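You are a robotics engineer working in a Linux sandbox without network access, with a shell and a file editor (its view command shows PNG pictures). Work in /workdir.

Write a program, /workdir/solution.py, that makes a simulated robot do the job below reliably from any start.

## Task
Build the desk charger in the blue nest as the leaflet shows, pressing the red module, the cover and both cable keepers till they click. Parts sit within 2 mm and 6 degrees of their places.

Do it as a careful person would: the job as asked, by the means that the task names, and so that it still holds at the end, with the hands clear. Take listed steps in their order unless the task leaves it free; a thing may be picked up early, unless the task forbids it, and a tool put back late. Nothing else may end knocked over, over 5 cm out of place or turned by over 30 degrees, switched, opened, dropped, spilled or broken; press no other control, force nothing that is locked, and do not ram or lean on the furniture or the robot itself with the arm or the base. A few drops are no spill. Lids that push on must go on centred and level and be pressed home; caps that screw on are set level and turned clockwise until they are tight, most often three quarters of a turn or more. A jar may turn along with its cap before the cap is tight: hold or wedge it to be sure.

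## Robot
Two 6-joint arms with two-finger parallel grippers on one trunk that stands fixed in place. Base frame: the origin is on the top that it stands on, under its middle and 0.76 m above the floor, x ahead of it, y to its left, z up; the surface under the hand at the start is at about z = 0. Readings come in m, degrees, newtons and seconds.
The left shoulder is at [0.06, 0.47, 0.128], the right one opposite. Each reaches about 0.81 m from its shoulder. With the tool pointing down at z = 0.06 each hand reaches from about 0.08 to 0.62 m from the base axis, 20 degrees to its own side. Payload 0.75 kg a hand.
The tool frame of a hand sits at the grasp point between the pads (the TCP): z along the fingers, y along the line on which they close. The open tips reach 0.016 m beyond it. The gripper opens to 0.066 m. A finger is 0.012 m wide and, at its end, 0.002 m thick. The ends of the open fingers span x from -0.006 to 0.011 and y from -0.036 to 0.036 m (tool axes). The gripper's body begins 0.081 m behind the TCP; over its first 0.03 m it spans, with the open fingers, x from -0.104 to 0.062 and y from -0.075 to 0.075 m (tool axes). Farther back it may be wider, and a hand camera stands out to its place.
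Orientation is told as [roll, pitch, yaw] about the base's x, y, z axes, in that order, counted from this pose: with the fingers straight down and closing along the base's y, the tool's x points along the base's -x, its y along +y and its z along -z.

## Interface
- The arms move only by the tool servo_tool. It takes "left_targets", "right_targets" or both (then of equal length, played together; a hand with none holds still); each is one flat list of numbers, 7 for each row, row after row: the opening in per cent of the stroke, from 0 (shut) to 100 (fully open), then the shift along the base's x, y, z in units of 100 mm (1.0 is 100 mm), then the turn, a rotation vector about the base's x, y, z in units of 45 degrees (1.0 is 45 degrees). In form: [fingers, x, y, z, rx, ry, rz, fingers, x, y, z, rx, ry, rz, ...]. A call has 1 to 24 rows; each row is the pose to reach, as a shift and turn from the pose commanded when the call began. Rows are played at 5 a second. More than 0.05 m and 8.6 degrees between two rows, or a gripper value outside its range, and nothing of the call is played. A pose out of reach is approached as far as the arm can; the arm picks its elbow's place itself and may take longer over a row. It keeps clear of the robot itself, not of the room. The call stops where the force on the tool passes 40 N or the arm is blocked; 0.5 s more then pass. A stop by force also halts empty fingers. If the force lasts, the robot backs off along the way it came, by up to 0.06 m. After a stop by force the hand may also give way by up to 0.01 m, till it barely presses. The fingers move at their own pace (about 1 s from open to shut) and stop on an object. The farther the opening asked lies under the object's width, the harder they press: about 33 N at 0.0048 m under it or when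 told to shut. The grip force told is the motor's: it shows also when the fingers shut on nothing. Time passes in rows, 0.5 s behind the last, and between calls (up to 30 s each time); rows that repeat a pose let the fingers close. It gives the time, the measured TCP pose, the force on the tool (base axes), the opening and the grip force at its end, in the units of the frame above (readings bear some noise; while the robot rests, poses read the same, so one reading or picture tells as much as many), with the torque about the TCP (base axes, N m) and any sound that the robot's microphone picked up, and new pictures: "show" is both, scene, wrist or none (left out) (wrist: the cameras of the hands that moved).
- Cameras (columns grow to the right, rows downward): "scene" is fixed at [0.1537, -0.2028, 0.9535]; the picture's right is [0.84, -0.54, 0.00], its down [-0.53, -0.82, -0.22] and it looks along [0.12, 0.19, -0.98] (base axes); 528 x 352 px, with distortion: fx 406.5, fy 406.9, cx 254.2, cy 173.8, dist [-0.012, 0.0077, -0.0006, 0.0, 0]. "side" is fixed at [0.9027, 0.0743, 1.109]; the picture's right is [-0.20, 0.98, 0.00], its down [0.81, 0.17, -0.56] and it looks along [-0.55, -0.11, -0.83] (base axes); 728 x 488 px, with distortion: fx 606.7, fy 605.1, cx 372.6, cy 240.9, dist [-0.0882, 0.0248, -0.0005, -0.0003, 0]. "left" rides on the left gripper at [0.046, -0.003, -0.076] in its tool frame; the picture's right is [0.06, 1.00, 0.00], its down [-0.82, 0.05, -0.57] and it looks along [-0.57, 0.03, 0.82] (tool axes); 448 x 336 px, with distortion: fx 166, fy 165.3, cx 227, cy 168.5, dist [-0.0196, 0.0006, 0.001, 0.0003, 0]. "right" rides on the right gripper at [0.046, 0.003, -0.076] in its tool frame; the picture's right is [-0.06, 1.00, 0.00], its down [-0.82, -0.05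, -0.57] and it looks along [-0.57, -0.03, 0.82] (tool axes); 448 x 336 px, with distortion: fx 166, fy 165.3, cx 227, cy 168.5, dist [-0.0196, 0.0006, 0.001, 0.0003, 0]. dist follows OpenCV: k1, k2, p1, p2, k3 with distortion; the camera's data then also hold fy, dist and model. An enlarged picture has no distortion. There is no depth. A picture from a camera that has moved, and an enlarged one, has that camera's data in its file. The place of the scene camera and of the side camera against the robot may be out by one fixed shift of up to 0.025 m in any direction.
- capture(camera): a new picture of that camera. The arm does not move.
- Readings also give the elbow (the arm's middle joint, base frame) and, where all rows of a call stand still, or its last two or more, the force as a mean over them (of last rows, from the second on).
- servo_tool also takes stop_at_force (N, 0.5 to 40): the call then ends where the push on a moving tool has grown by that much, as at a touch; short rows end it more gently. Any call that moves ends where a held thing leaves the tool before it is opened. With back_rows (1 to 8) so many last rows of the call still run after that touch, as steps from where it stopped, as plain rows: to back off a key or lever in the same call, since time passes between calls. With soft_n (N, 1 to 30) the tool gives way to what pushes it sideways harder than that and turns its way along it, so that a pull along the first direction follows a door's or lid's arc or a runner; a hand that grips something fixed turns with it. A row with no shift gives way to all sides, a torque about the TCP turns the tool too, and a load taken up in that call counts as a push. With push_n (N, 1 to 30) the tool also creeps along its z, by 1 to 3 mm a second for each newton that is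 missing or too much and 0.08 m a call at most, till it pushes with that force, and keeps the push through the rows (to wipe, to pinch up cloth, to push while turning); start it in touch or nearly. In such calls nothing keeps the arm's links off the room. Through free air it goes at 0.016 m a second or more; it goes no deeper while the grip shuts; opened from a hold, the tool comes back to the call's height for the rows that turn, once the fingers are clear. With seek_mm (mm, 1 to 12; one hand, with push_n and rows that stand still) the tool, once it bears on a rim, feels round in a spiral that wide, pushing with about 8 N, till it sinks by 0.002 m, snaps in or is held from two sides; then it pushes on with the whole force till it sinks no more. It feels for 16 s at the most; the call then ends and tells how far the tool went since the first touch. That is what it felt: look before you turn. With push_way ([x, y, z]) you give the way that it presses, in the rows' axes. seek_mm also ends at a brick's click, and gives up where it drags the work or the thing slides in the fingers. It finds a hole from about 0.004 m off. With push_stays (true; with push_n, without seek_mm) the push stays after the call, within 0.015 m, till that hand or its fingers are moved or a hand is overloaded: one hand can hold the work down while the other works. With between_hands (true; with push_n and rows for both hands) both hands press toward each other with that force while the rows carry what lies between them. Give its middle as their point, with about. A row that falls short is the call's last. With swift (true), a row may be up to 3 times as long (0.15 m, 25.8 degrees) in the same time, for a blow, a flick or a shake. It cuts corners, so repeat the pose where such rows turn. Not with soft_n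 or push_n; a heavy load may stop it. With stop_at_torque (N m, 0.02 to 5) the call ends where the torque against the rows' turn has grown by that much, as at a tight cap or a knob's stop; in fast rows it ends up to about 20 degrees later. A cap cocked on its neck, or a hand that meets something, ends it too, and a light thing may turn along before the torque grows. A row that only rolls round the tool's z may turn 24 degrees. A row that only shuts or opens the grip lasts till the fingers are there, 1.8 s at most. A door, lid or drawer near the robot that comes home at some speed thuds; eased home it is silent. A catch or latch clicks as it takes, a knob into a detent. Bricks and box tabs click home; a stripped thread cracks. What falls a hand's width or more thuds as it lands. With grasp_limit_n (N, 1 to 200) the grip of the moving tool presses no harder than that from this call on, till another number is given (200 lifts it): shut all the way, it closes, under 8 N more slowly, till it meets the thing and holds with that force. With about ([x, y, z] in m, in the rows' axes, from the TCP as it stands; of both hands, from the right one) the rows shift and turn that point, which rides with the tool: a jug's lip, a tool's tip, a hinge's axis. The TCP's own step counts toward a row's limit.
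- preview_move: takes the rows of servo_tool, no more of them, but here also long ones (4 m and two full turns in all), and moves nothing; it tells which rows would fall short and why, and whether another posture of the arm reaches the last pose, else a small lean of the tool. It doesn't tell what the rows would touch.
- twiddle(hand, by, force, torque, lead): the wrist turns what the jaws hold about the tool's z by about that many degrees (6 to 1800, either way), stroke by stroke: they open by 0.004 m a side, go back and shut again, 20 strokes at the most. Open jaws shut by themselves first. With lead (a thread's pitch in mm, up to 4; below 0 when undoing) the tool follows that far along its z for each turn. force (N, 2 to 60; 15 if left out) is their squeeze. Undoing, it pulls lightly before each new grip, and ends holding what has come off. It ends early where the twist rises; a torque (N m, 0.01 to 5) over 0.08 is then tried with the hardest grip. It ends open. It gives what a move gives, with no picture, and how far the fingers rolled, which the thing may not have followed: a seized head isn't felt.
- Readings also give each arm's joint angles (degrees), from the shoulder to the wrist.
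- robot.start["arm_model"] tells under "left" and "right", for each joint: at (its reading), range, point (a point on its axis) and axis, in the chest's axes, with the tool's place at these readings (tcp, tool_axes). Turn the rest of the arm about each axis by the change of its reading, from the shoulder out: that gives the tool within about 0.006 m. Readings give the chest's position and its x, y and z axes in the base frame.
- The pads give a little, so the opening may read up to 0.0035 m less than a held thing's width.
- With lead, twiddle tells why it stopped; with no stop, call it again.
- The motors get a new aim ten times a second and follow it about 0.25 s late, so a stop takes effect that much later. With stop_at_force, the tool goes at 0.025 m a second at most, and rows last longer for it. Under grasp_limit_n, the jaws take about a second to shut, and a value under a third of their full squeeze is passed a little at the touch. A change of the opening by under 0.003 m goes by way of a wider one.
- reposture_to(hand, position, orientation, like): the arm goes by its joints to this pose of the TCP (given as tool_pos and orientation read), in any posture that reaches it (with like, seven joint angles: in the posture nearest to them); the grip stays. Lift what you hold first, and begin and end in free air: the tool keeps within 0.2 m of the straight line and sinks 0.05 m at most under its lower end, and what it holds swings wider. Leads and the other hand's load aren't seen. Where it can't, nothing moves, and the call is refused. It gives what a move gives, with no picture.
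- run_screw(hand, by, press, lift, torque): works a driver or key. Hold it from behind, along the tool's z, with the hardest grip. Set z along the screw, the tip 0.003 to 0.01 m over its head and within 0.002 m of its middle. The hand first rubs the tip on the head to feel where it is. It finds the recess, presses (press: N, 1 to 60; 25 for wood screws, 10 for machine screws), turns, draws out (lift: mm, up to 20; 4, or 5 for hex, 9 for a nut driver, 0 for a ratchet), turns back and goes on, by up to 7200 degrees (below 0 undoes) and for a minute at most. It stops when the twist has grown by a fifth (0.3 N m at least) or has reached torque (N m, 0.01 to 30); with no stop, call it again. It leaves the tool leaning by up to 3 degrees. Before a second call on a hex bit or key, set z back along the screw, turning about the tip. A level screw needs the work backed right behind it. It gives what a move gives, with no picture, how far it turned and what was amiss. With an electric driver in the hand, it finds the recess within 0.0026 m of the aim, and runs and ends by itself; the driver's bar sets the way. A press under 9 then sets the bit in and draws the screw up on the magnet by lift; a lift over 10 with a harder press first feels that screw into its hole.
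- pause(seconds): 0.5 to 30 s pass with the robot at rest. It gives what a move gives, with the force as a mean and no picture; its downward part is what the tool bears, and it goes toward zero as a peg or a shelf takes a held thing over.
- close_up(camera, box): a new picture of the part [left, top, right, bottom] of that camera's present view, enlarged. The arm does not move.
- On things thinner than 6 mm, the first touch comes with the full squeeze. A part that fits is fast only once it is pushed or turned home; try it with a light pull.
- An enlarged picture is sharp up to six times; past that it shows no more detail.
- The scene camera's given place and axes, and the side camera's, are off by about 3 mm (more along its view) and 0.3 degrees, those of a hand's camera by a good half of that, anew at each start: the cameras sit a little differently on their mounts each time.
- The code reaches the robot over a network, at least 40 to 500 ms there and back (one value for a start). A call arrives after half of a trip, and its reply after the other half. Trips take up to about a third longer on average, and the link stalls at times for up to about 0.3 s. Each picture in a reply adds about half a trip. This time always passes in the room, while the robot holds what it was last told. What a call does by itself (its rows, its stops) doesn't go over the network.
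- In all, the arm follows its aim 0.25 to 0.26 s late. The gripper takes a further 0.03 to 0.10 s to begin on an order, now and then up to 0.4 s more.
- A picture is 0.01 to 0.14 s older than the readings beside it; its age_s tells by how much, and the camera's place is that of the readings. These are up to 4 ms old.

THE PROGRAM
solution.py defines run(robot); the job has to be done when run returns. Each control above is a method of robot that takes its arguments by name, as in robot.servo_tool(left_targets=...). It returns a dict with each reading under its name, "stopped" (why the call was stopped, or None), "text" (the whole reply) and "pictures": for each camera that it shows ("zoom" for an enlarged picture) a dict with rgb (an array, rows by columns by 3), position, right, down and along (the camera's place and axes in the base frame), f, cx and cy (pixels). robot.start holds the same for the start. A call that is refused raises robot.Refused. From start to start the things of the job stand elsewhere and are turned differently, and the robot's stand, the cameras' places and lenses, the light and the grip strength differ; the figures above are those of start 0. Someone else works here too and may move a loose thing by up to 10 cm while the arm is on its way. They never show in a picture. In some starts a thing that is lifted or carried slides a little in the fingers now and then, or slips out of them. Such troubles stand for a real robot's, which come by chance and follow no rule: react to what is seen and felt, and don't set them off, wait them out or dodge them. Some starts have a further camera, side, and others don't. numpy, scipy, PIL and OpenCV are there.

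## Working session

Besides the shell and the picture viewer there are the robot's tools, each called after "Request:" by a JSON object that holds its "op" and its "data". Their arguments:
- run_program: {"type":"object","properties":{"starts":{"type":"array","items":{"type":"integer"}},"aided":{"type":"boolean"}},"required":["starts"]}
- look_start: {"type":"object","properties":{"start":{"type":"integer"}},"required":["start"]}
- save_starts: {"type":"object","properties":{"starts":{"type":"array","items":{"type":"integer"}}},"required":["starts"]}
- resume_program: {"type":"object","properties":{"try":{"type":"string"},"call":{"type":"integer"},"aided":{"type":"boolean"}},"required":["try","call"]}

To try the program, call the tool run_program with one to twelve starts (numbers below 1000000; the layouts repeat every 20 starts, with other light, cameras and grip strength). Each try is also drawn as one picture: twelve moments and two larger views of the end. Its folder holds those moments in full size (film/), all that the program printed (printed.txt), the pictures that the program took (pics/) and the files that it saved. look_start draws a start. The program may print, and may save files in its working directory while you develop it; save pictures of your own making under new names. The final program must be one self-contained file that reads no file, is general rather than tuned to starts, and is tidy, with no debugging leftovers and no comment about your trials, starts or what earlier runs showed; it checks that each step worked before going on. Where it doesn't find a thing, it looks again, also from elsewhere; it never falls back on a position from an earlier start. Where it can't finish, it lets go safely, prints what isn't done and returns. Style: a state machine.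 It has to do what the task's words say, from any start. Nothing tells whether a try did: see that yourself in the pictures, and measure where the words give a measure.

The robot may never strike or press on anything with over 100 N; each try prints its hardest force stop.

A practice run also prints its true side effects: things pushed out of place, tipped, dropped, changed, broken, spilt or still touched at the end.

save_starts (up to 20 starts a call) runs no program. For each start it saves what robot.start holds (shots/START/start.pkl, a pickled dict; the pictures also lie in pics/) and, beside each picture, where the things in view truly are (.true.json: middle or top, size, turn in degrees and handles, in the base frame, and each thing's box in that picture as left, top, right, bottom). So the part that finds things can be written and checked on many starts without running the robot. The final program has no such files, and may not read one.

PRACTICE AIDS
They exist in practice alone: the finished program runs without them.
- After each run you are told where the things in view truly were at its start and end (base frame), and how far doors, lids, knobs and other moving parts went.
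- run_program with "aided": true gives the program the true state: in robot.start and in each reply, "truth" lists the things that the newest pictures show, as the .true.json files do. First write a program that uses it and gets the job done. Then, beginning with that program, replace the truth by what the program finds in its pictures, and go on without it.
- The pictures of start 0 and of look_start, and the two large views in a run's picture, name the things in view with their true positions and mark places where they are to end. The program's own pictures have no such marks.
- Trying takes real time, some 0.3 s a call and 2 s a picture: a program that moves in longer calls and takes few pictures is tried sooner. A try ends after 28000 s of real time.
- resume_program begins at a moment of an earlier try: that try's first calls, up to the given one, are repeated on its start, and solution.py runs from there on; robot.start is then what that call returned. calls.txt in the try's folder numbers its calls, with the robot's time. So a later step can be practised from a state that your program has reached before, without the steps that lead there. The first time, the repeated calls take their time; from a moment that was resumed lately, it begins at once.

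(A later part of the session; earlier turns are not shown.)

```bash
cd /workdir && cat src/h_plan.py; cat dev/mk.py dev/t_dark.py
```

```text
# ---------------------------------------------------------------- room to move

def rim(x, y, z, spacing):
    """Points round a level rectangle."""
    xs, ys = (np.linspace(a, b, int(abs(b - a) / spacing) + 2) for a, b in (x, y))
    return [(u, v, z) for u in xs for v in ys if u in x or v in y]


@functools.lru_cache(maxsize=None)
def finger_points(opening):
    """Points on both fingers' ends, in the tool frame."""
    points = []
    for back in (0, 2.5, 5, 8, 12, 17, 23, 30):
        x, y = (-2.2 - 0.367 * back, 7.9 + 0.192 * back), (0.1 * back, 1.7 + 0.442 * back)
        points += rim(x, y, 16 - back, 4 + 0.25 * back)
    points = np.array(points) + (0, opening / 2, 0)
    return np.vstack([points, points * (1, -1, 1)]).astype(np.float32)


@functools.lru_cache(maxsize=None)
def body_points(opening):
    """Points on the fingers' roots, the gripper, its camera and the wrist."""
    half = opening / 2
    points = rim((-18, 16), (-half - 20, half + 20), -24, 14) + rim((-26, 22), (-half - 26, half + 26), -42, 14)
    points += rim((-34, 33), (-half - 28, half + 28), -62, 16) + rim((-22, 27), (-75, 75), -76, 16)
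    points += rim((32, 62), (-24, 24), -68, 14) + rim((32, 64), (-24, 24), -92, 14)
    points += rim((-104, -30), (-25, 25), -91, 16) + rim((-116, 40), (-25, 25), -112, 24)
    points += rim((-116, 40), (-35, 35), -148, 24) + rim((-40, 40), (-40, 40), -220, 40)
    return np.array(points, np.float32)


def hand_points(opening):
    return np.vstack([finger_points(opening)[::3], body_points(opening)])


class Room:
    """How high the known things stand over each square millimetre of the table, and how high the clutter may."""

    CORNER, SHAPE = np.array([-150, -600]), (850, 1200)
    LEVELS = (0, TRAY_TOP, NEST_FLOOR + 7, NEST_FLOOR + 20, NEST_FLOOR + 36)

    def __init__(self, tray, things, clutter):
        self.heights = np.zeros(self.SHAPE, np.float32)
        self.fill(apply(tray.pose, tray.kind.model.hull), TRAY_TOP)
        self.clutter = clutter.copy()
        for thing in things:
            self.draw(thing)
            if thing.kind is GUIDE and tilt_of(thing.pose) < 20:  # it tips at a touch, so the fingers keep off it
                cv2.circle(self.clutter, self.cells(thing.middle)[::-1].tolist(), 7, float(thing.middle[2] + 10), -1)
        self.far, self.side = apply(tray.pose, tray.kind.model.hull)[:, 0].max(), tray.middle[1]
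        self.grown = {}

    def lower(self, depth):
        self.heights -= depth
        self.grown.clear()

    @classmethod
    def cells(cls, points):
        return np.clip((points[..., :2] - cls.CORNER).astype(np.int32), 0, np.array(cls.SHAPE, np.int32) - 1)

    def fill(self, points, height):
        cv2.fillConvexPoly(self.heights, cv2.convexHull(self.cells(points)[:, ::-1].copy()), height)

    def draw(self, thing):
        """Raises the heights to a thing's surface."""
        points = apply(thing.pose, np.vstack([thing.kind.model.skin, thing.kind.model.point]))
        cells = self.cells(points)
        low, high = cells.min(0), cells.max(0) + 1
        patch = np.zeros(high - low + 8, np.float32)
        np.maximum.at(patch, tuple((cells - low + 4).T), points[:, 2].astype(np.float32))
        gaps = np.ones((1 + 2 * round(thing.kind.spacing * 1.4),) * 2)
        area = self.heights[low[0]:high[0], low[1]:high[1]]
        np.maximum(area, cv2.morphologyEx(patch, cv2.MORPH_CLOSE, gaps)[4:-4, 4:-4], out=area)

    def height(self, points, margin=0, wary=False):
        """The greatest height within the margin of each point; if wary, with the clutter."""
        if (margin, wary) not in self.grown:
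            heights, disc = self.heights, cv2.getStructuringElement(cv2.MORPH_ELLIPSE, (2 * margin + 1,) * 2)
            if wary:
                heights = np.where(self.clutter > 0, np.maximum(heights, self.clutter), heights)
            self.grown[margin, wary] = cv2.dilate(heights, disc)
        cells = self.cells(points)
        return self.grown[margin, wary][cells[..., 0], cells[..., 1]]

    def floors(self, place, reach):
        """The levels on which a thing near the place may lie."""
        around = place[:2] + np.vstack([circle(0, 0, share * reach, 8) for share in (1, 0.6, 0.3)])
        return sorted({min(self.LEVELS, key=lambda level: abs(level - height)) for height in self.height(around)})

    def buries(self, model, T):
        """Whether a thing in this pose would be sunk into what is there."""
        points = apply(T, model.skin[::3])
        return np.mean(points[:, 2] < self.height(points) - 5) > 0.12

    def bears(self, model, T):
        """Whether a thing could be at rest in this pose: neither buried nor hovering."""
        points = apply(T, model.skin[::3])
        over = points[:, 2] - self.height(points)
        lowest = points[:, 2] < points[:, 2].min() + 7
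        return over.min() < 6 and np.mean(over[lowest] < 11) > 0.3 and not self.buries(model, T)

    def fence(self, points):
        """How far points are from the pole, from the leaflet behind the tray and from the feeder to its right."""
        x, y, z = np.moveaxis(points, -1, 0)
        pole = np.hypot(x, y) - 58
        leaflet = self.far + 54 + 0.48 * z - x
        feeder = np.maximum(y - self.side + 415, 340 - x)
        return np.minimum.reduce([pole, leaflet, feeder])

    def clearance(self, world, margin, wary=False):
        """For each row of points, how far its lowest is over what stands there."""
        return (world[..., 2] - self.height(world, margin, wary)).min(-1)

    def intrusion(self, world):
        """For each row of points, the share that is where clutter may be."""
        return (world[..., 2] < self.height(world, 1, True)).mean(-1)

    def cost(self, tools, openings):
        """The cost of having the gripper at each of these poses, with each of the openings in turn."""
        body = placed(tools, body_points(max(openings)))
        known, wary = self.clearance(body, 5), self.clearance(body, 5, True)
        clear = (known > 4) & (self.fence(body).min(1) > 0)
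        cost = np.where(clear, np.clip(1 - wary / 15, 0, 1) + 6 * (wary < 2), np.inf)
        cost += 200 * self.intrusion(body)
        for opening in openings:
            fit_so_far = np.flatnonzero(np.isfinite(cost))
            fingers = placed(tools[fit_so_far], finger_points(opening))
            known = self.clearance(fingers, 1)
            wary, roomy = self.clearance(fingers, 1, True), self.clearance(fingers, 3, True)
            clear = (known > 0.2) & (self.fence(fingers).min(1) > -5)
            extra = 0.3 * np.clip(1 - known / 3, 0, 1) + 0.4 * (roomy < 0) + np.clip(-wary, 0, 3) * 3
            cost[fit_so_far] += np.where(clear, (extra + 60 * self.intrusion(fingers)) / len(openings), np.inf)
        return cost


def placed(poses, points):
    """The points as they lie for each pose."""
    poses = poses.astype(np.float32)
    return points @ np.swapaxes(poses[:, :3, :3], 1, 2) + poses[:, None, :3, 3]


def route(arm, goal, room, load=()):
    """Joint readings that lead to the goal's, well over all that is in the way; load is points on what is carried."""
    opening = round(max(arm.width, arm.opening))
    points = np.vstack([hand_points(opening), np.reshape(load, (-1, 3))]).astype(np.float32)
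    between = [arm.folded(70)] if (abs(arm.joints[0]) > 110) != (abs(goal[0]) > 110) else []
    options = []
    for rises in sorted(itertools.product((0, 2, 4, 7, 10, 14, 20), repeat=2), key=sum):
        first, last = (q - (0, rise, 0, 0, 0, 0) for q, rise in zip((arm.joints, goal), rises))
        corners = [first, *between, last]
        fine = np.vstack([np.linspace(a, b, int(np.abs(b - a).max() / 1.5) + 2) for a, b in zip(corners, corners[1:])])
        world = placed(arm.true_pose(fine), points)
        fence, over = room.fence(world).min(1), room.clearance(world, 10, True)
        spare = min(over.min() - 16, fence.min() - min(fence[0] - 2, fence[-1] - 2, 10))
        options.append((spare, [first] * 3 * bool(rises[0]) + between + [last] * 3 * bool(rises[1]) + [goal]))
        if spare >= 0:
            break
    return max(options, key=lambda option: option[0])[1]


# ---------------------------------------------------------------- choosing grasps

class Grasps:
    """The ways to hold one kind of thing: the tool's poses in its frame, the widths and the costs."""

    def __init__(self, kind):
        pad = np.array([(x, 0, z) for x in np.linspace(-1.7, 7.4, 10) for z in np.linspace(7.5, 15.5, 9)])
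        at_tip = pad[:, 2] > 13
        poses, widths, areas, costs = [], [], [], []
        for axis, (low, high, patches, *risk) in kind.faces.items():
            closing, others = np.eye(3)[axis], np.delete(np.arange(3), axis)
            anchors = np.array(kind.anchors, float)
            anchors[:, axis] = (low + high) / 2
            aims = list(itertools.product(np.unique(anchors, axis=0), np.arange(-6, 6.1, 1.5), (-3, 0, 3)))
            for side, swing in itertools.product(SIDES, range(0, 360, 15)):
                approach = rot(closing * swing) @ np.eye(3)[others[1]]
                R = np.c_[np.cross(side * closing, approach), side * closing, approach]
                for anchor, along, across in aims:
                    T = pose(R, anchor + R @ ((across, 0, along) - TIP))
                    u, v = apply(T, pad)[:, others].T
                    on = np.any([(u > u0) & (u < u1) & (v > v0) & (v < v1) for u0, u1, v0, v1 in patches], axis=0)
                    if on[at_tip].sum() >= 5:
                        off_centre = abs(across) + 6 - along + max(np.linalg.norm(anchor - anchors[0]) - 3, 0)
                        poses.append(T)
                        widths.append(high - low)
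                        costs.append(0.05 * off_centre + sum(risk))
                        areas.append(on.sum() + on[at_tip].sum())
        area = np.array(areas) / max(areas)
        keep = area > 0.3
        self.poses, self.widths = np.array(poses)[keep], np.array(widths)[keep]
        self.costs = (4 * (1 - area) ** 2 + costs)[keep]
        self.kind = kind

    def costs_at(self, arm, T, room, spare, seated=False):
        """For each grasp, the cost of using it on the thing at T, and the tool's pose for that.

        spare: how much wider than the thing the fingers are to open there.
        seated: the thing is to be fitted there, so the hand's camera has to look down on it.
        """
        costs, tools = np.full(len(self.poses), np.inf), np.zeros_like(self.poses)
        for twin in self.kind.twins:
            options = T @ twin @ self.poses
            lean = np.degrees(np.arccos(np.clip(-options[:, 2, 2], -1, 1)))
            slant = np.degrees(np.arccos(options[:, 2, :3] @ unit(arm.mount[:3, 3] - TIP)))
            cost = (lean / 45) ** 2 * (0.5 + 3 * seated) + seated * (np.maximum(slant - 35, 0) / 35) ** 2
            cost = np.where(lean < 62, cost, np.inf)
            upright = np.flatnonzero(np.isfinite(cost))
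            cost[upright] += np.maximum(arm.strain(options[upright]), arm.strain(shift(0, 0, 25) @ options[upright]))
            for width in np.unique(self.widths):
                open_to = np.flatnonzero((cost < costs) & (self.widths == width))
                if len(open_to):
                    cost[open_to] += room.cost(options[open_to], (round(width), round(min(width + spare, Arm.STROKE))))
            better = cost < costs
            costs[better], tools[better] = cost[better], options[better]
        return costs, tools


@functools.lru_cache(maxsize=None)
def grasps_of(kind):
    return Grasps(kind)


PICK_SPARE, SEAT_SPARE = 9, 5

# One move of a part: grip is the tool's pose in the part's frame, width the part's between the fingers,
# goal the part's pose at the end, and final whether that is its seat or a stop on the way.
Plan = collections.namedtuple('Plan', 'cost arm grip width spare goal final')


def free_spots(room, kind, near):
    """Places on the bare table where a part may be put down, if possible near the given ones."""
    grid = np.stack(np.mgrid[150:330:10, -260:261:10], -1).reshape(-1, 2)
    taken = ((room.heights > room.heights.min() + 1) | (room.clutter > 0)).astype(np.uint8)
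    cells = room.cells(grid)
    space = cv2.distanceTransform(1 - taken, cv2.DIST_L2, 5)[cells[:, 0], cells[:, 1]] - kind.model.size / 2
    spots = []
    for wish in near:
        merit = np.minimum(space, 55) - 0.15 * np.linalg.norm(grid - wish[:2], axis=1) - 200 * (space < 8)
        if all(np.linalg.norm(grid[merit.argmax()] - spot) > 40 for spot in spots):
            spots.append(grid[merit.argmax()])
    return spots


def table_stops(room, kind, near):
    """Poses in which a part may be put down on the bare table."""
    return [kind.resting(R, spot, 0) for spot in free_spots(room, kind, [*near, np.array([240, 0])])
            for R in lying_ways(kind, 30, kind.stands)]


def plan_transfer(arms, kind, start, seats, room, spare=PICK_SPARE, penalties=lambda arm, tools: 0):
    """The cheapest next move of a part towards one of its seats, or None.

    Where no grasp suits both the start and a seat, the move is to a stop on the table, for a new grasp.
    penalties(arm, tools) adds to the cost of taking the part with the tool at these poses.
    """
    grasps = grasps_of(kind)
    picks, onward = {}, {}
    for arm in arms:
        costs, tools = grasps.costs_at(arm, start, room, spare)
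        picks[arm] = costs + grasps.costs + penalties(arm, tools), tools
        onward[arm] = [(*grasps.costs_at(arm, seat, room, min(spare, SEAT_SPARE), seated=True), True) for seat in seats]

    def cheapest():
        options = []
        for arm, (pick, tools) in picks.items():
            for costs, goals, final in onward[arm]:
                k = (pick + costs).argmin()
                options.append(Plan(pick[k] + costs[k], arm, inv(start) @ tools[k], grasps.widths[k], spare,
                                    goals[k] @ inv(tools[k]) @ start, final))
        return min(options, key=lambda plan: plan.cost)

    if cheapest().cost > 2.5:
        stops = table_stops(room, kind, [start[:3, 3], seats[0][:3, 3]])
        tables = {arm: [grasps.costs_at(arm, T, room, PICK_SPARE) for T in stops] for arm in arms}
        handling = {arm: np.array([costs for costs, _ in tables[arm]]) for arm in arms}
        rest = {arm: np.min([costs for costs, _, _ in onward[arm]], axis=0) for arm in arms}
        for _ in range(3):
            from_stop = 1.5 + np.min([(handling[arm] + grasps.costs + rest[arm]).min(1) for arm in arms], axis=0)
            rest = {arm: np.minimum(rest[arm], (handling[arm] + from_stop[:, None]).min(0)) for arm in arms}
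        for arm in arms:
            onward[arm] += [(costs + later, goals, False) for (costs, goals), later in zip(tables[arm], from_stop)]
    plan = cheapest()
    return plan if np.isfinite(plan.cost) else None


def vantage(arm, point, distance, room, earlier):
    """A tool pose whose camera sees the point from that far, if possible from another side than the earlier rays."""
    heading = np.degrees(np.arctan2(*(point - arm.shoulder)[1::-1]))
    R = np.array([rot(Z * heading) @ rot(Y * -lean) @ rot(Z * roll) @ rot(Y * tip) @ DOWN
                  for lean in (0, 12, 24, 36, 48) for roll in range(-160, 161, 20) for tip in (-12, 0, 12)])
    sight = unit(np.array([-0.3, 0.0, 1.0]))
    tools = pose(R, point - R @ (arm.mount[:3, 3] + distance * sight))
    rays = R @ sight
    slant = np.degrees(np.arccos(-rays[:, 2]))
    cost = arm.strain(tools) + ((slant - (26 if distance < 200 else 10)) / 20) ** 2
    cost += np.abs(arm.aim(tools) - arm.joints)[:, 3:].max(1) / 250
    for ray in earlier:
        cost += 3 * np.clip(1 - np.degrees(np.arccos(np.clip(rays @ ray, -1, 1))) / 42, 0, 1)
    lines = point - rays[:, None] * np.arange(22.0, 80, 4)[:, None]
    cost += 2 * (room.clearance(lines, 4, True) < 4)
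    hand = placed(tools, hand_points(round(Arm.STROKE)))
    cost[(room.clearance(hand, 8, True) < 12) | (room.fence(hand).min(1) < 7)] = np.inf
    return tools[cost.argmin()] if np.isfinite(cost.min()) else None
# usage: mk.py [final] | key=value ...
import sys,glob,json
code=''.join(open(f).read() for f in sorted(glob.glob('/workdir/src/*.py')))
if sys.argv[1:]!=['final']:
    cfg={}
    for a in sys.argv[1:]:
        k,v=a.split('='); cfg[k]=int(v) if v.lstrip('-').isdigit() else v
    if 'resume' in cfg: cfg['resume']=glob.glob('/workdir/runs/'+cfg['resume'])[0]; print(cfg['resume'])
    code+='\nCONFIG = %r\n'%cfg+open('/workdir/dev/harness.py').read()
    if 'extra' in cfg: code+=open('/workdir/dev/'+cfg['extra']).read()
compile(code,'solution.py','exec'); open('/workdir/solution.py','w').write(code)
exec(open('/workdir/dev/rep.py').read())
import collections
rows=collections.defaultdict(list)
for d in sorted(glob.glob('/workdir/runs/03[0-9]_*')+glob.glob('/workdir/runs/029_*')):
    run=os.path.basename(d); state=''
    for line in open(d+'/log.txt'):
        w=line.split()
        if line.startswith('STATE'): state=w[-3]
        elif w[:1]==['track'] and w[1].isdigit() and state in('align','insert') and w[2] not in('NEST',):
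            n=int(w[1]); sup=max(float(x) for x in re.search(r'sup \[(.*?)\]',line).group(1).split())
            if sup<0.5 or w[2]=='GUIDE':
                dd=pickle.load(open(d+'/v/%04d.pkl'%n,'rb'))
                if any(t[0]==w[2] and t[2] for t in dd['things']): rows[w[2]].append((sup,run,n,w[3]))
for k,r in rows.items():
    r.sort(); print(k,len(r),[x[0] for x in r[:22]])
pickle.dump(dict(rows),open('/tmp/dark.pkl','wb'))
```

```bash
cd /workdir && cat src/d_fit.py; grep -n "contrast" src/*.py; cat dev/rep.py
```

```text
# ---------------------------------------------------------------- pictures and pose fitting

def camera_pose(picture):
    u, _, vt = np.linalg.svd(np.c_[picture['right'], picture['down'], picture['along']])
    return pose(u @ vt, np.array(picture['position']) * 1000)


class View:
    """An undistorted picture, the pose of its camera, and the things that may stand in the way."""

    def __init__(self, picture, camera, source=None):
        self.picture, self.source = picture, source
        self.mount = inv(source.pose) @ camera if source else None
        self.rgb = cv2.GaussianBlur(picture['rgb'].astype(np.float32), (0, 0), 0.8)
        self.f, self.centre = picture['f'], np.array([picture['cx'], picture['cy']])
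        self.shape = np.array(self.rgb.shape[1::-1])
        self.camera, self.blockers, self.colours = camera, [], {}
        self.dx = cv2.Scharr(self.rgb, cv2.CV_32F, 1, 0, scale=1 / 32)
        self.dy = cv2.Scharr(self.rgb, cv2.CV_32F, 0, 1, scale=1 / 32)

    def refresh(self):
        """Takes over what has been learnt since about where the camera is."""
        self.camera = self.source.pose @ self.mount

    def crop(self, point, field):
        """The part of the view that shows a field that wide round a point."""
        pixel, depth = self.project(point)
        half = field / 2 * self.f / depth
        u0, v0 = np.clip(pixel - half, 0, self.shape - 16).astype(int)
        u1, v1 = np.clip(pixel + half, 16, self.shape).astype(int)
        cx, cy = self.centre - (u0, v0)
        part = View(dict(rgb=self.picture['rgb'][v0:v1, u0:u1], f=self.f, cx=cx, cy=cy), self.camera)
        part.blockers = self.blockers
        return part

    def suits(self, colour):
        """For each pixel, whether it could have this colour: 0 to 1."""
        if colour not in self.colours:
            self.colours[colour] = likeness(self.rgb, colour, 2.0)
        return self.colours[colour]

    def project(self, points):
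        """The pixels at which points show, and their depths."""
        local = apply(inv(self.camera), points)
        depth = np.maximum(local[..., 2:], 1.0)
        return local[..., :2] / depth * self.f + self.centre, depth[..., 0]

    def ray(self, pixels):
        pixels = np.asarray(pixels, float)
        return unit(np.insert((pixels - self.centre) / self.f, 2, 1.0, axis=-1) @ self.camera[:3, :3].T)

    def on_level(self, pixels, height):
        """The points at that height which show at the pixels."""
        ray = self.ray(pixels)
        return self.camera[:3, 3] + ray * ((height - self.camera[2, 3]) / np.minimum(ray[..., 2:], -0.05))

    def inside(self, pixels, margin=3):
        return ((pixels > margin) & (pixels < self.shape - 1 - margin)).all(-1)

    def free(self, points):
        """Which points lie in the picture and behind none of the blockers."""
        free = self.inside(self.project(points)[0])
        for model, T in self.blockers:
            back = inv(T)
            free[free] = ~model.hides(apply(back, points[free]), apply(back, self.camera[:3, 3]))
        return free

    @staticmethod
    def sample(image, pixels):
        flat = pixels.reshape(-1, pixels.shape[-2], 2).astype(np.float32)
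        values = cv2.remap(image, flat, None, cv2.INTER_LINEAR, borderMode=cv2.BORDER_REPLICATE)
        return values.reshape(*pixels.shape[:-1], -1)


def unstacked(pixels, along, cell):
    """The length that each piece of edge counts for, where several may lie on one another in the picture."""
    lengths, cells = np.linalg.norm(along, axis=1), (pixels // cell).astype(np.int64)
    upright = np.abs(along[:, 0]) > np.abs(along[:, 1])
    group = np.unique((cells[:, 0] * 100000 + cells[:, 1]) * 2 + upright, return_inverse=True)[1]
    return lengths * np.minimum(1, 1.4 * cell / (np.bincount(group, lengths)[group] + 1e-9))


class Contour:
    """The edges of a model that show in one view."""

    def __init__(self, view, model, T, most=500):
        self.view, self.model = view, model
        index, points, rim, outward, colours = model.edges_seen(apply(inv(T), view.camera[:3, 3]))
        keep = np.flatnonzero(view.free(apply(T, points + 0.5 * outward)))
        self.share, self.thinning = len(keep) / max(len(points), 1), max(len(keep) / most, 1)
        keep = keep[np.linspace(0, len(keep) - 1, min(most, len(keep))).astype(int)]
        self.index, self.points, self.rim, self.outward = index[keep], points[keep], rim[keep], outward[keep]
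        self.colours = colours[keep]

    def lay(self, T):
        """Projects the edges; slope tells how far each one moves across itself for a step of the pose."""
        view, world = self.view, apply(T, self.points)
        self.pixels, depth = view.project(world)
        along = view.project(world + 0.1 * self.model.along[self.index] @ T[:3, :3].T)[0] - self.pixels
        self.scale = view.f / depth
        pieces = 10 * along * self.model.length[self.index, None]
        self.weight = unstacked(self.pixels, pieces, max(2.5, self.model.spacing * self.scale.mean())) / self.scale
        self.length = self.weight.sum() * self.thinning
        self.weight /= max(self.weight.mean(), 1e-9)
        self.across = unit(along) @ [[0, 1], [-1, 0]]
        out = view.project(world + 0.1 * self.outward @ T[:3, :3].T)[0] - self.pixels
        self.across *= np.where((out * self.across).sum(1) < 0, -1, 1)[:, None]
        local = np.c_[self.across, -(self.across * (self.pixels - view.centre)).sum(1) / view.f] * self.scale[:, None]
        push = local @ view.camera[:3, :3].T
        self.slope = np.c_[push, np.radians(np.cross(world - T[:3, 3], push))]

    def search(self, reach):
        """Finds the picture's edges on short lines across the model's."""
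        steps = np.arange(-reach, reach + 1.0)
        lines = self.pixels[:, None] + self.across[:, None] * steps[:, None]
        dx, dy = self.view.sample(self.view.dx, lines), self.view.sample(self.view.dy, lines)
        a, b = self.across[:, None, :1].astype(np.float32), self.across[:, None, 1:].astype(np.float32)
        across, along = ((dx * a + dy * b) ** 2).sum(2), ((dy * a - dx * b) ** 2).sum(2)
        size = np.sqrt(across)
        low, mid, high = size[:, :-2], size[:, 1:-1], size[:, 2:]
        peak = (mid > low) & (mid >= high)
        self.offset = steps[1:-1] + peak * 0.5 * (high - low) / np.maximum(2 * mid - low - high, 1e-6)
        sharp = (across / (across + along + 1e-6))[:, 1:-1] ** 6
        self.strength = peak * sharp * mid ** 2 / (mid ** 2 + 3.5 ** 2) * (0.15 + 0.85 * self.coloured(lines))
        self.pull = self.strength * np.sqrt(np.minimum(mid, 40) / 10 + 0.2)

    def coloured(self, lines):
        """Whether an edge at each step of the lines would have the model's colours beside it."""
        suit = np.zeros(lines.shape[:2], np.float32)
        for k in np.unique(self.colours):
            mine = (self.colours == k).any(1)
            suits = self.view.suits(self.model.colours[k])
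            suit[mine] = np.maximum(suit[mine], self.view.sample(suits, lines[mine])[..., 0])
        nearby = cv2.dilate(np.pad(suit, ((0, 0), (1, 1)), mode='edge'), np.ones((1, 3)))
        inner, outer = nearby[:, :-4], nearby[:, 4:]
        return np.where(self.rim[:, None], inner, np.minimum(inner, outer))

    def residual(self, moved, width):
        """How far each edge, once moved, still is from the picture's edges near it, and how much that counts."""
        miss = self.offset - moved[:, None]
        vote = self.pull * np.exp(-0.5 * (miss / width) ** 2)
        total = vote.sum(1)
        return (vote * miss).sum(1) / (total + 1e-9), self.weight * total / (total + 0.25)

    def support(self, width=1.2):
        """For each edge, how well the picture shows it: 0 to 1."""
        return (self.strength * np.exp(-0.5 * (self.offset / width) ** 2)).max(1)


def fit(model, T, views, widths=(5, 3, 1.6, 1.0), prior=None, most=500):
    """Moves a pose till the model's edges lie on the pictures'.

    widths: how far off, in pixels, an edge may be in each round.
    prior: a pose and the 6x6 information that holds the result near it.
    Returns the pose, the share of edges found, and the information in the pictures.
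    """
    info, contours = np.zeros((6, 6)), []
    for width in widths:
        contours = [c for c in (Contour(view, model, T, most) for view in views) if len(c.index) > 5]
        if not contours:
            return T, 0.0, info
        for c in contours:
            c.lay(T)
            c.search(int(3 * width) + 2)
        step = np.zeros(6)
        for _ in range(5):
            info, force = np.zeros((6, 6)), np.zeros(6)
            for c in contours:
                miss, weight = c.residual(c.slope @ step, width)
                weight = weight * min(1.0, 60 / len(miss)) / (0.5 * width) ** 2
                info += (c.slope.T * weight) @ c.slope
                force += c.slope.T @ (weight * miss)
            stiffness = info + 0.02 * np.eye(6)
            if prior is not None:
                stiffness, force = stiffness + prior[1], force + prior[1] @ (gap(prior[0], T) - step)
            step += np.linalg.solve(stiffness, force)
        T = nudged(T, step)
    for c in contours:
        c.lay(T)
        c.search(4)
    found = sum(c.support() @ c.weight for c in contours) / sum(c.weight.sum() for c in contours)
    return T, float(found), info


def anneal(model, T, view, doubt, seed):
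    """Tries many poses that the covariance allows, ever closer round the best, and returns the best."""
    contour, dice = Contour(view, model, T, 220), np.random.default_rng(seed)
    if len(contour.index) <= 5:
        return T
    contour.lay(T)
    root = np.linalg.cholesky(doubt)
    slope = (contour.slope @ root).astype(np.float32)
    blur = np.linalg.norm(slope, axis=1).max()
    reach = int(min(3 * blur, 80)) + 4
    contour.search(reach)
    starts = np.arange(len(slope)) * (2 * reach - 1) + reach - 0.5
    draws = 1.2 * dice.standard_normal((2000, 6), np.float32)
    for scatter in (0.5, 0.35, 0.24, 0.16, 0.1, 0.06, 0.04):
        width = max(0.3 * scatter * blur, 1.0)
        table = cv2.GaussianBlur(contour.strength.astype(np.float32), (0, 1), width) * 2.5 * width
        table = (np.minimum(table, 1) - 0.5 * cv2.blur(np.minimum(table, 1), (int(8 * width), 1))).ravel()
        moved = np.clip(draws @ slope.T, 1 - reach, reach - 1)
        score = table[(moved + starts).astype(np.int32)] @ contour.weight / len(slope) - 0.002 * (draws ** 2).sum(1)
        best = draws[np.argsort(-score)[:int(10 + 120 * scatter)]]
        parents = best[dice.integers(len(best), size=900)]
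        draws = np.vstack([best, parents + scatter * dice.standard_normal((900, 6), np.float32)])
    return nudged(T, root @ best[0])


class Matcher:
    """Slides a model's edges over a shrunken picture."""

    BINS = 12

    def __init__(self, view, zoom, slack=1.0):
        self.view, self.zoom = view, min(zoom, 1.0)
        small = cv2.resize(view.rgb, None, fx=self.zoom, fy=self.zoom, interpolation=cv2.INTER_AREA)
        small = cv2.GaussianBlur(small, (0, 0), 0.6)
        dx, dy = cv2.Scharr(small, cv2.CV_32F, 1, 0, scale=1 / 32), cv2.Scharr(small, cv2.CV_32F, 0, 1, scale=1 / 32)
        xx, xy, yy = (dx * dx).sum(2), (dx * dy).sum(2), (dy * dy).sum(2)
        size = np.sqrt(xx + yy)
        size *= size > 0.6 * cv2.dilate(size, np.ones((3, 3)))
        strength, heading = size ** 2 / (size ** 2 + 6.0 ** 2), np.arctan2(2 * xy, xx - yy)
        self.pad = max(small.shape[:2]) // 2
        self.maps = []
        for k in range(self.BINS):
            match = strength * (0.5 + 0.5 * np.cos(heading - 2 * np.pi * k / self.BINS)) ** 8
            match = cv2.GaussianBlur(cv2.dilate(match, np.ones((3, 3))), (0, 0), 0.8 * slack)
            match -= 0.6 * cv2.blur(match, (15, 15))
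            self.maps.append(cv2.copyMakeBorder(match, *[self.pad] * 4, cv2.BORDER_CONSTANT, value=0.1))

    def scores(self, model, T, first, count):
        """The table of scores for the shifts, in shrunken pixels, from the first on."""
        view = self.view
        index, points, *_ = model.edges_seen(apply(inv(T), view.camera[:3, 3]))
        world = apply(T, points)
        pixels, depth = view.project(world)
        along = view.project(world + model.along[index] @ T[:3, :3].T * model.length[index, None])[0] - pixels
        run = np.cumsum(unstacked(pixels, along, 2.5 / self.zoom))
        pick = np.searchsorted(run, (np.arange(80) + 0.5) / 80 * run[-1])
        bins = np.round((np.arctan2(along[pick, 1], along[pick, 0]) / np.pi + 0.5) * self.BINS).astype(int) % self.BINS
        spots = np.round((pixels[pick] + 0.5) * self.zoom - 0.5).astype(int) + self.pad + first
        total = np.zeros(count[::-1], np.float32)
        for k, (u, v) in zip(bins, np.clip(spots, 0, np.subtract(self.maps[0].shape[::-1], count))):
            total += self.maps[k][v:v + count[1], u:u + count[0]]
        return total / len(pick) * np.sqrt(run[-1] * depth.mean() / view.f / (5 * model.size))

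    def best(self, model, T, reach):
        """The best score within reach pixels, and the pose moved there on its level."""
        reach = min(int(reach * self.zoom), self.pad)
        table = self.scores(model, T, -reach, (2 * reach + 1,) * 2)
        v, u = np.unravel_index(table.argmax(), table.shape)
        middle = apply(T, model.middle)
        moved = self.view.on_level(self.view.project(middle)[0] + np.subtract((u, v), reach) / self.zoom, middle[2])
        return float(table[v, u]), shift(*(moved - middle)) @ T

    def ranked(self, model, poses, reach):
        """The poses, each moved to its best place within reach pixels, the best first."""
        return [T for _, T in sorted((self.best(model, T, reach) for T in poses), key=lambda found: -found[0])]
src/c_parts.py:113:    contrast: how well its edges show where the light is poor.
src/c_parts.py:117:                 waist=None, contrast=1.0):
src/c_parts.py:119:        self.rests, self.stands, self.faces, self.anchors, self.contrast = rests, stands, faces, anchors, contrast
src/c_parts.py:151:             faces={1: (-6, 6, [(-4, 4, 4, 26)])}, contrast=0.55)
src/j_bench.py:149:        need *= thing.kind.contrast if thing.holder else 1
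src/k_job.py:232:        if not bench.track(bench.picture(part.middle, 1.1 * size + 12), part, sliding(2, 3), 0.4 * part.kind.contrast):
# offline replay helpers
import sys,re
sys.path.insert(0,'/workdir/dev')
from lab import *
exec(src())
np.set_printoptions(precision=2,suppress=True,linewidth=170)
KINDS={k:v for k,v in list(globals().items()) if isinstance(v,Kind)}
TRUE={'HOUSING':'lower housing','BOARD':'main board','GUIDE':'light guide','COOLER':'cooling block','MODULE':'control module','INLET':'mains inlet','ORANGE_PORT':'orange port block','BLUE_PORT':'blue port block','COVER':'top cover','KEEPER':'cable keeper','NEST':'assembly nest'}
def load(run,n):
    f='/workdir/runs/%s/v/%04d'%(run,n); d=pickle.load(open(f+'.pkl','rb'))
    v=View(dict(rgb=np.array(Image.open(f+'.png').convert('RGB')).astype(np.float32),f=d['f'],cx=d['centre'][0],cy=d['centre'][1]),d['camera']); v.d=d; v.name=run[4:]+':%d'%n
    return v
def block(v,skip,fingers=True):
    d=v.d
    v.blockers=[(FINGERS[s].model,d['tool']@shift(0,s*d['width']/2,0)) for s in SIDES]*fingers
    v.blockers+=[(KINDS[n].model,T) for k,(n,T,*_) in enumerate(d['things']) if k!=skip and np.linalg.norm(T[:3,3]-d['things'][skip][1][:3,3])<(KINDS[n].model.size/2+70)]
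def room_of(d,skip):
    th=[Thing(KINDS[n],T) for k,(n,T,h,_) in enumerate(d['things']) if k!=skip and not h]
    return Room(th[0],th[1:],np.zeros(Room.SHAPE,np.float32))
def truth_of(v,name,near):
    c=[t for t in v.d['truth'] or [] if t['name']==TRUE[name]]
    return min(c,key=lambda t:np.linalg.norm(np.array(t['centre'])*1000-near)) if c else None
def drawn(v,model,T,text=''):
    im=np.clip(v.picture['rgb'],0,255).astype(np.uint8).copy(); c=Contour(v,model,T,1500)
    if len(c.index)>5:
        c.lay(T); c.search(4)
        for p,s in zip(c.pixels,c.support()):
            x,y=int(round(p[0])),int(round(p[1]))
            if 0<=x<im.shape[1] and 0<=y<im.shape[0]: im[y,x]=(0,255,255) if s>0.35 else (255,0,255)
    cv2.putText(im,v.name+' '+text,(3,12),0,0.42,(255,255,0)); return im
def locates(pat):
    for d in sorted(glob.glob('/workdir/runs/'+pat)):
        run=os.path.basename(d); first=None
        if not os.path.exists(d+'/log.txt'): continue
        for line in open(d+'/log.txt'):
            w=line.split()
            if line.startswith('STATE'): first=int(w[1]) if 'find' in w else None
            elif w[:1]==['track'] and first is not None and w[1].isdigit(): first=int(w[1])
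            elif w[:1]==['adopt'] and first is not None:
                ns=[n for n in range(first+1,int(w[1])+1) if os.path.exists(d+'/v/%04d.pkl'%n)]
                mid=np.array([float(x) for x in re.search(r'\[(.*?)\]',line).group(1).split()])
                yield run,w[2],ns,mid
class FR:
    start=pickle.load(open('/workdir/shots/0/start.pkl','rb'))
def tiles_of(run,last):
    """the overhead tiles of the panorama that ended with call `last`"""
    d='/workdir/runs/'+run+'/pics/'; out=[]
    ns=sorted(int(os.path.basename(f).split('_')[0]) for f in glob.glob(d+'*_zoom.json'))
    groups=[]
    for n in ns:
        e=json.load(open(d+'%03d_zoom.json'%n))
        if e['position'][2]>0.7:
            e['n']=n
            if groups and groups[-1][-1]['n']==n-1 and groups[-1][-1]['position']==e['position']: groups[-1].append(e)
            else: groups.append([e])
    g=min(groups,key=lambda g:abs(g[-1]['n']-last))
    for e in g: e['rgb']=np.array(Image.open(d+'%03d_zoom.png'%e['n']).convert('RGB')).astype(np.float32)
    return g
def bench_of(run,last=0):
    g=tiles_of(run,last); cam=Camera('scene',g[0],camera_pose(g[0]))
    b=Bench(FR); b.overheads=[cam]; b.belief.admit(cam,spread(15,.3))
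    for a in b.arms: a.joints=a.folded(150)
    return b,top_view(g,cam,WORK_AREA,1.5)
NM={id(v):k for k,v in KINDS.items()}
```

```bash
cd /workdir && cat src/g_belief.py; cat dev/harness.py
```

```text
# ---------------------------------------------------------------- what is believed about the room

class Thing:
    """A part, a fixture or a camera. Its local pose is in the base frame, or in its holder's tool frame."""

    def __init__(self, kind, local, holder=None):
        self.kind, self.local, self.holder, self.slot = kind, local, holder, None

    @property
    def pose(self):
        return self.holder.pose @ self.local if self.holder else self.local

    @property
    def middle(self):
        return apply(self.pose, self.kind.model.middle)

    def correct(self, step):
        self.local = nudged(self.local, step)


class Camera(Thing):
    """A fixed camera or a hand's; gain takes out its colour cast."""

    def __init__(self, name, picture, local, holder=None):
        super().__init__(None, local, holder)
        self.name, self.f, self.centre = name, picture['f'], np.array([picture['cx'], picture['cy']])
        self.shape, self.gain = np.array(picture['rgb'].shape[1::-1]), np.ones(3, np.float32)

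    def close_up(self, robot, point, field):
        """An enlarged picture of a field that wide, in mm, round a point."""
        local = apply(inv(self.pose), point)
        size = self.shape * np.clip(field / local[2] * self.f / self.shape[1], 1 / 6, 1)
        corner = np.clip(local[:2] / local[2] * self.f + self.centre - size / 2, 0, self.shape - size)
        return self.enlarged(robot, corner, size)

    def enlarged(self, robot, corner, size):
        picture = robot('close_up', camera=self.name, box=np.r_[corner, corner + size].tolist())['pictures']['zoom']
        return dict(picture, rgb=picture['rgb'] * self.gain)

    def panorama(self, robot, area, resolution):
        """A view of a level area as if the camera looked straight down, joined from enlarged pictures."""
        local = apply(inv(self.pose), area)
        pixels = (local[:, :2] / local[:, 2:] * self.f + self.centre).astype(np.float32)
        low, high = np.maximum(pixels.min(0), 0), np.minimum(pixels.max(0), self.shape)
        size = self.shape / (resolution * local[:, 2].mean() / self.f)
        counts = np.ceil((high - low - 6) / (size - 6)).astype(int)
        tiles = []
        for corner in itertools.product(*(np.linspace(a, b, n) for a, b, n in zip(low, high - size, counts))):
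            frame = outline(*np.c_[corner, corner + size]).astype(np.float32)
            if cv2.intersectConvexConvex(frame, cv2.convexHull(pixels))[0] > 100:
                tiles.append(self.enlarged(robot, np.array(corner), size))
        return top_view(tiles, self, area, resolution)


def top_view(tiles, source, area, resolution):
    """Joins pictures from one camera; rows of the result run along y and columns along x."""
    def lens(picture):
        return np.array([[picture['f'], 0, picture['cx']], [0, picture['f'], picture['cy']], [0, 0, 1]])

    camera = pose(np.c_[Y, X, -Z], source.pose[:3, 3])
    cy, cx, _ = (camera[:3, 3] - area.min(0)) * resolution
    top = dict(f=camera[2, 3] * resolution, cx=cx, cy=cy)
    total = np.zeros((*(np.ptp(area[:, :2], axis=0) * resolution).astype(int), 4), np.float32)
    for tile in tiles:
        ramps = [np.minimum(np.arange(n), np.arange(n)[::-1]) for n in tile['rgb'].shape[:2]]
        fade = np.outer(*ramps).astype(np.float32)
        warp = lens(top) @ (inv(camera) @ source.pose)[:3, :3] @ np.linalg.inv(lens(tile))
        total += cv2.warpPerspective(np.dstack([tile['rgb'] * fade[..., None], fade]), warp, total.shape[1::-1])
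    return View(dict(top, rgb=total[..., :3] / (total[..., 3:] + 1e-6)), camera, source)


WORLD = Thing(None, np.eye(4))


class Belief:
    """A Kalman filter over the arms' errors and the poses of the cameras and things."""

    def __init__(self):
        self.members, self.P = [], np.zeros((0, 0))

    def admit(self, member, spread):
        """Takes in an arm or thing, or forgets what was known of it, with these standard deviations."""
        if member.slot is None:
            member.slot = slice(len(self.P), len(self.P) + len(spread))
            self.members.append(member)
            self.P = np.pad(self.P, (0, len(spread)))
        self.P[member.slot], self.P[:, member.slot] = 0, 0
        self.P[member.slot, member.slot] = np.diag(np.square(spread))

    def slope(self, thing, point):
        """How the thing's motion at a point, in the base's axes, depends on the state."""
        J = np.zeros((6, len(self.P)))
        tool = thing.holder.pose if thing.holder else np.eye(4)
        if thing.slot:
            J[:, thing.slot] = lever(point - (tool @ thing.local)[:3, 3]) @ both(tool)
        if thing.holder:
            J[:, thing.holder.slot] = lever(point - tool[:3, 3]) @ thing.holder.slope()
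        return J

    def doubt(self, thing, other, slack=(0,) * 6):
        """The covariance of the thing's pose against the other's, if it may have moved by the slack."""
        point = thing.pose[:3, 3]
        H = self.slope(thing, point) - self.slope(other, point)
        axes = lever(point - thing.middle) @ both(thing.holder.pose if thing.holder else np.eye(4))
        return H @ self.P @ H.T + axes @ np.diag(np.square(slack)) @ axes.T

    def relate(self, thing, other, T, info):
        """Takes in that the thing has pose T if the other is where it is believed to be."""
        start = other.pose
        relative, moved = inv(start) @ T, np.zeros(len(self.P))
        for _ in range(3):
            now, frame = thing.pose, other.pose
            axes = both(start @ inv(frame))
            H = axes @ (self.slope(thing, now[:3, 3]) - self.slope(other, now[:3, 3]))
            gain = self.P @ H.T @ np.linalg.solve(np.eye(6) + info @ H @ self.P @ H.T, info)
            step = gain @ (axes @ gap(frame @ relative, now) + H @ moved) - moved
            for member in self.members:
                member.correct(step[member.slot])
            moved += step
            if np.abs(step).max() < 0.3:
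                break
        self.P -= gain @ H @ self.P
        self.P = (self.P + self.P.T) / 2

    def assume(self, thing, other, T, spread):
        """As relate, with a standard deviation for each of the other's axes."""
        axes = both(other.pose)
        self.relate(thing, other, T, axes @ np.diag(1 / np.square(spread)) @ axes.T)

    def loosen(self, things, spread, centre=None):
        """Allows that the things have moved together by about that much, by default round the first one's middle."""
        G = np.zeros((len(self.P), 6))
        if centre is None:
            centre = apply(things[0].local, things[0].kind.model.middle)
        for thing in things:
            G[thing.slot] = lever(thing.local[:3, 3] - centre) * spread
        self.P += G @ G.T

    def age(self, arm):
        """Lets the part of the arm's error that changes with posture fade as the arm moves."""
        kept = np.exp(-np.linalg.norm(arm.joints - arm.noted) / 60)
        rows = np.arange(len(self.P))[arm.slot][arm.PASSING]
        arm.error[arm.PASSING] *= kept
        self.P[rows] *= kept
        self.P[:, rows] *= kept
        self.P[rows, rows] += (1 - kept ** 2) * arm.SPREAD[arm.PASSING] ** 2
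        arm.noted = arm.joints

    def hand(self, thing, holder):
        """Passes a thing to an arm, or with None to the room."""
        self.age(holder or thing.holder)
        T = thing.pose
        before = self.slope(thing, T[:3, 3])
        thing.holder, thing.local = holder, inv(holder.pose) @ T if holder else T
        after = self.slope(thing, T[:3, 3])
        own = after[:, thing.slot].copy()
        after[:, thing.slot] = 0
        A = np.eye(len(self.P))
        A[thing.slot] = np.linalg.solve(own, before - after)
        self.P = A @ self.P @ A.T

    def sight(self, view, camera, thing, slack=(0,) * 6):
        """Finds a thing in a view near where it is believed to be, or within the slack of that.

        Returns its pose, the share of its edges found and the information in them.
        """
        model, T = thing.kind.model, thing.pose
        scale = view.f / view.project(thing.middle)[1]
        doubt = self.doubt(thing, camera, slack) + np.diag([0.01, 0.01, 0.01, 0.02, 0.02, 0.02])
        ray, centred = unit(thing.middle - view.camera[:3, 3]), lever(thing.middle - T[:3, 3])
        across = (np.eye(3) - np.outer(ray, ray)) @ centred[:3]
        shifted, turned = np.trace(across @ doubt @ across.T) / 2, np.trace(doubt[3:, 3:]) * (0.004 * model.size) ** 2
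        blur = scale * np.sqrt(shifted + turned)
        prior, fine = (T, np.linalg.inv(6 * doubt)), (2.5, 1.6, 1.0)

        def merit(result):
            miss = gap(result[0], prior[0])
            return result[1] - 0.004 * miss @ (6 * prior[1]) @ miss

        if blur > 0.2 * scale * model.size:
            T = Matcher(view, 110 / (scale * model.size)).best(model, T, 3 * blur)[1]
        widths = [w for w in (14, 9, 6, 4) if w < min(1.3 * blur, 0.04 * scale * model.size)] + list(fine)
        found = [fit(model, T, [view], widths, prior)]
        if blur > 2.5:
            starts = [anneal(model, prior[0], view, doubt, seed) for seed in range(3 if blur > 6 else 1)]
            found += [fit(model, start, [view], fine, prior) for start in starts]
        return max(found, key=merit)

    def surprise(self, thing, other, T, info, slack=(0,) * 6):
        """How far a measured pose is from the believed one, in standard deviations."""
        miss, doubt = gap(T, thing.pose), self.doubt(thing, other, slack)
        return float(np.sqrt(abs(miss @ np.linalg.solve(np.eye(6) + info @ doubt, info @ miss))))


def tempered(info, model, T, eye):
    """The information of a fit, less what is lost because the model is not exact."""
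    middle = apply(T, model.middle)
    ray = middle - eye
    floor = np.zeros((6, 6))
    floor[:3, :3] = (0.1 ** 2 + (0.0005 * np.linalg.norm(ray)) ** 2) * np.eye(3)
    floor[:3, :3] += np.outer(ray, ray) * (0.25 / model.size) ** 2
    floor[3:, 3:] = (np.eye(3) - 0.7 * np.outer(unit(ray), unit(ray))) * (30 / model.size) ** 2
    floor = lever(T[:3, 3] - middle) @ floor @ lever(T[:3, 3] - middle).T
    return np.linalg.solve(np.eye(6) + info @ floor, info)


# ================= development harness (not part of the final program)
import pickle, os, sys, time, io, json, traceback
from PIL import Image
np.set_printoptions(precision=2, suppress=True, linewidth=200)

LOGF = open('log.txt', 'w', buffering=1)
def log(*a): print(*a, file=LOGF)
_print = print
def print(*a, **k):
    _print(*a, **k)
    if 'file' not in k: _print('>>', *a, file=LOGF)
KINDS = {k: v for k, v in globals().items() if isinstance(v, Kind)}; KINDS.update(FP=FINGERS[1], FM=FINGERS[-1])
KNAME = {id(v): k for k, v in KINDS.items()}
def nm(t): return KNAME.get(id(t.kind), 'cam')
import zlib
REC = open('rec.bin', 'wb')
def record(x):
    try: pickle.dump(zlib.compress(pickle.dumps(x), 1), REC); REC.flush()
    except Exception as e: log('REC', repr(e))
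class Counted:
    def __init__(s, r): s.r, s.n, s.start, s.Refused, s.truth, s.pics, s.clock = r, 0, r.start, r.Refused, {}, 0, 0; s.see(r.start)
    def see(s, rep):
        s.clock = rep.get('clock', s.clock); s.last = rep
        names = {t['name'] for t in rep.get('truth', [])}
        for n in names: s.truth[n] = [t for t in rep['truth'] if t['name'] == n]
    def __getattr__(s, k):
        f = getattr(s.r, k)
        def g(**kw):
            rep = f(**kw); s.n += 1; s.see(rep); record((k, kw, rep))
            if rep.get('stopped'): log('   STOPPED', s.n, rep['stopped'])
            snd = {k: v for k, v in rep.items() if 'sound' in k or 'hear' in k}
            if snd: log('   SOUND', s.n, snd)
            return rep
        return g
def overlay(view, thing, T, ok):
    if not hasattr(view, 'im'): return
    c = Contour(view, thing.kind.model, T, 1500)
    if len(c.index) > 5:
        c.lay(T); c.search(4)
        for p, v in zip(c.pixels, c.support()):
            x, y = int(round(p[0])), int(round(p[1]))
            if 0 <= x < view.im.shape[1] and 0 <= y < view.im.shape[0]: view.im[y, x] = ((0, 255, 255) if v > 0.35 else (255, 0, 255)) if ok else (255, 0, 0)
    Image.fromarray(view.im).save(view.name + 'o.png')
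def wrap(cls, name):
    def deco(f):
        old = getattr(cls, name)
        def new(*a, **k): return f(old, *a, **k)
        new.__name__ = name
        setattr(cls, name, new)
    return deco
os.makedirs('v', exist_ok=True)
@wrap(Camera, 'close_up')
def _(old, cam, *a):
    p = old(cam, *a); ROBOT.pic = p; return p
@wrap(Bench, 'picture')
def _(old, b, point, field):
    v = old(b, point, field); v.name = 'v/%04d' % ROBOT.n; v.im = np.clip(ROBOT.pic['rgb'], 0, 255).astype(np.uint8); Image.fromarray(v.im).save(v.name + '.png')
    with open(v.name + '.pkl', 'wb') as f:
        pickle.dump(dict(f=v.f, centre=v.centre, camera=v.camera, tool=b.arm.pose, width=b.arm.width, side=b.arm.side, q=b.arm.joints,
                         things=[(nm(t), t.pose, bool(t.holder), t in b.fitted.values()) for t in [b.tray, b.nest] + b.parts], truth=ROBOT.last.get('truth')), f)
    return v
SEEN = []
@wrap(Belief, 'sight')
def _(old, *a, **k):
    r = old(*a, **k); SEEN.append(r); return r
@wrap(Belief, 'surprise')
def _(old, *a):
    r = old(*a); Belief.last = r; return r
@wrap(Bench, 'track')
def _(old, b, view, thing, *a, **k):
    SEEN.clear(); Belief.last = -1
    before = thing.pose
    ok = old(b, view, thing, *a, **k)
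    T = max(SEEN, key=lambda r: r[1])[0]
    log('   track', getattr(view, 'name', 'v/top')[2:], nm(thing), 'OK' if ok else 'NO', 'sup', np.array([r[1] for r in SEEN]), 'inn', gap(T, before), 'z %.1f' % Belief.last)
    overlay(view, thing, T, ok)
    return ok
@wrap(Bench, 'adopt')
def _(old, b, thing, views, seen):
    old(b, thing, views, seen); T = thing.pose; overlay(views[-1], thing, seen[-1].T, True)
    log('   adopt', views[-1].name[2:], nm(thing), thing.middle, 'yaw %.1f tilt %.1f' % (yaw_of(T), tilt_of(T)), 'sup', np.array([s.support for s in seen]), 'z', np.array([apply(s.T, thing.kind.model.middle)[2] for s in seen]))
@wrap(Arm, 'take')
def _(old, arm, reply):
    old(arm, reply); arm.force = np.array(reply[arm.side + '_ft_force'], float)
@wrap(Arm, 'anchor')
def _(old, arm):
    T = arm.reading; old(arm); log('   anchor', ROBOT.n, arm.side, gap(arm.reading, T))
@wrap(Arm, 'follow')
def _(old, arm, way, free=True, *a, **k):
    q0 = arm.joints; r = old(arm, way, free, *a, **k)
    log('     mv', ROBOT.n, arm.side[0], 'free' if free else 'cont', 'to', arm.pose[:3, 3], 'miss', gap(arm.pose, arm.true_pose(np.array(way[-1])))[:3], 'F', arm.force, 'w %.1f' % arm.width)
    if not r: MOVES.write(json.dumps([arm.side, list(q0), list(way[-1]), list(arm.joints), list(arm.inverse(arm.command)), list(arm.friction), len(way), free, list(arm.force), list(ROBOT.last[arm.side + '_ft_torque'])]) + '\n')
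    return r
MOVES = open('moves.txt', 'w', buffering=1)
Job_misfit = Job.misfit
@wrap(Job, 'misfit')
def _(old, job, *a):
    r = old(job, *a); log('   misfit', r); return r
@wrap(Job, 'choose')
def _(old, job):
    r = old(job); p = job.plan
    if r.__name__ != 'pick': return r
    log('   plan %.2f' % p.cost, p.arm.side, 'w', p.width, 'final' if p.final else 'stage', 'lean %.0f/%.0f' % (180 - tilt_of(job.part.pose @ p.grip), 180 - tilt_of(p.goal @ p.grip)), 'tip', apply(p.grip, TIP), 'goal', p.goal[:3, 3])
    return r
@wrap(Camera, 'panorama')
def _(old, cam, *a):
    v = old(cam, *a); ROBOT.pano = 'v/%04d' % ROBOT.n; Image.fromarray(np.clip(v.picture['rgb'], 0, 255).astype(np.uint8)).save(ROBOT.pano + 'p.jpg', quality=92); return v
@wrap(Bench, 'enter')
def _(old, b, part, T, cam):
    old(b, part, T, cam); log('   enter', nm(part), part.middle.round(0), 'yaw %.0f tilt %.0f' % (yaw_of(T), tilt_of(T)))
@wrap(Bench, 'lose')
def _(old, b, part):
    old(b, part); log('   lose', nm(part), part.middle.round(0))
@wrap(Bench, 'find_nest')
def _(old, b, *a):
    T = b.nest.pose; old(b, *a); log('   nest', b.nest.middle, 'moved', gap(b.nest.pose, T))
@wrap(Arm, 'bear_down')
def _(old, arm, f):
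    r = old(arm, f); log('   bear', f, arm.pose[:3, 3], 'F', arm.force); return r
def run(robot):
    global ROBOT
    ROBOT = Counted(robot); record(dict(robot.start))
    t0 = time.time()
    def spy(name):
        old = getattr(Job, name)
        def new(job):
            log('STATE', ROBOT.n, job.step.name, name, 't=%.0f real=%.0f' % (ROBOT.clock, time.time() - t0))
            if len(job.bench.fitted) >= CONFIG.get('until', 99) or time.time() - t0 > CONFIG.get('limit', 3000): return None
            return old(job)
        new.__name__ = name
        setattr(Job, name, new)
    for name in STATES: spy(name)
    for k in sorted(map(int, str(CONFIG.get('skip', '')).replace('_', ' ').split()), reverse=True): del STEPS[k]
    job = Job(ROBOT)
    try: job.run()
    except Exception as e: log(traceback.format_exc()); print('CRASH', repr(e)[:150])
    print('END done', len(job.bench.fitted), 'calls', ROBOT.n, 't=%.0f real=%.0f cpu=%.0f' % (ROBOT.clock, time.time() - t0, time.process_time()))
STATES = 'survey find choose pick carry put_down align insert press check accept recover review finish give_up search inspect'.split()
```

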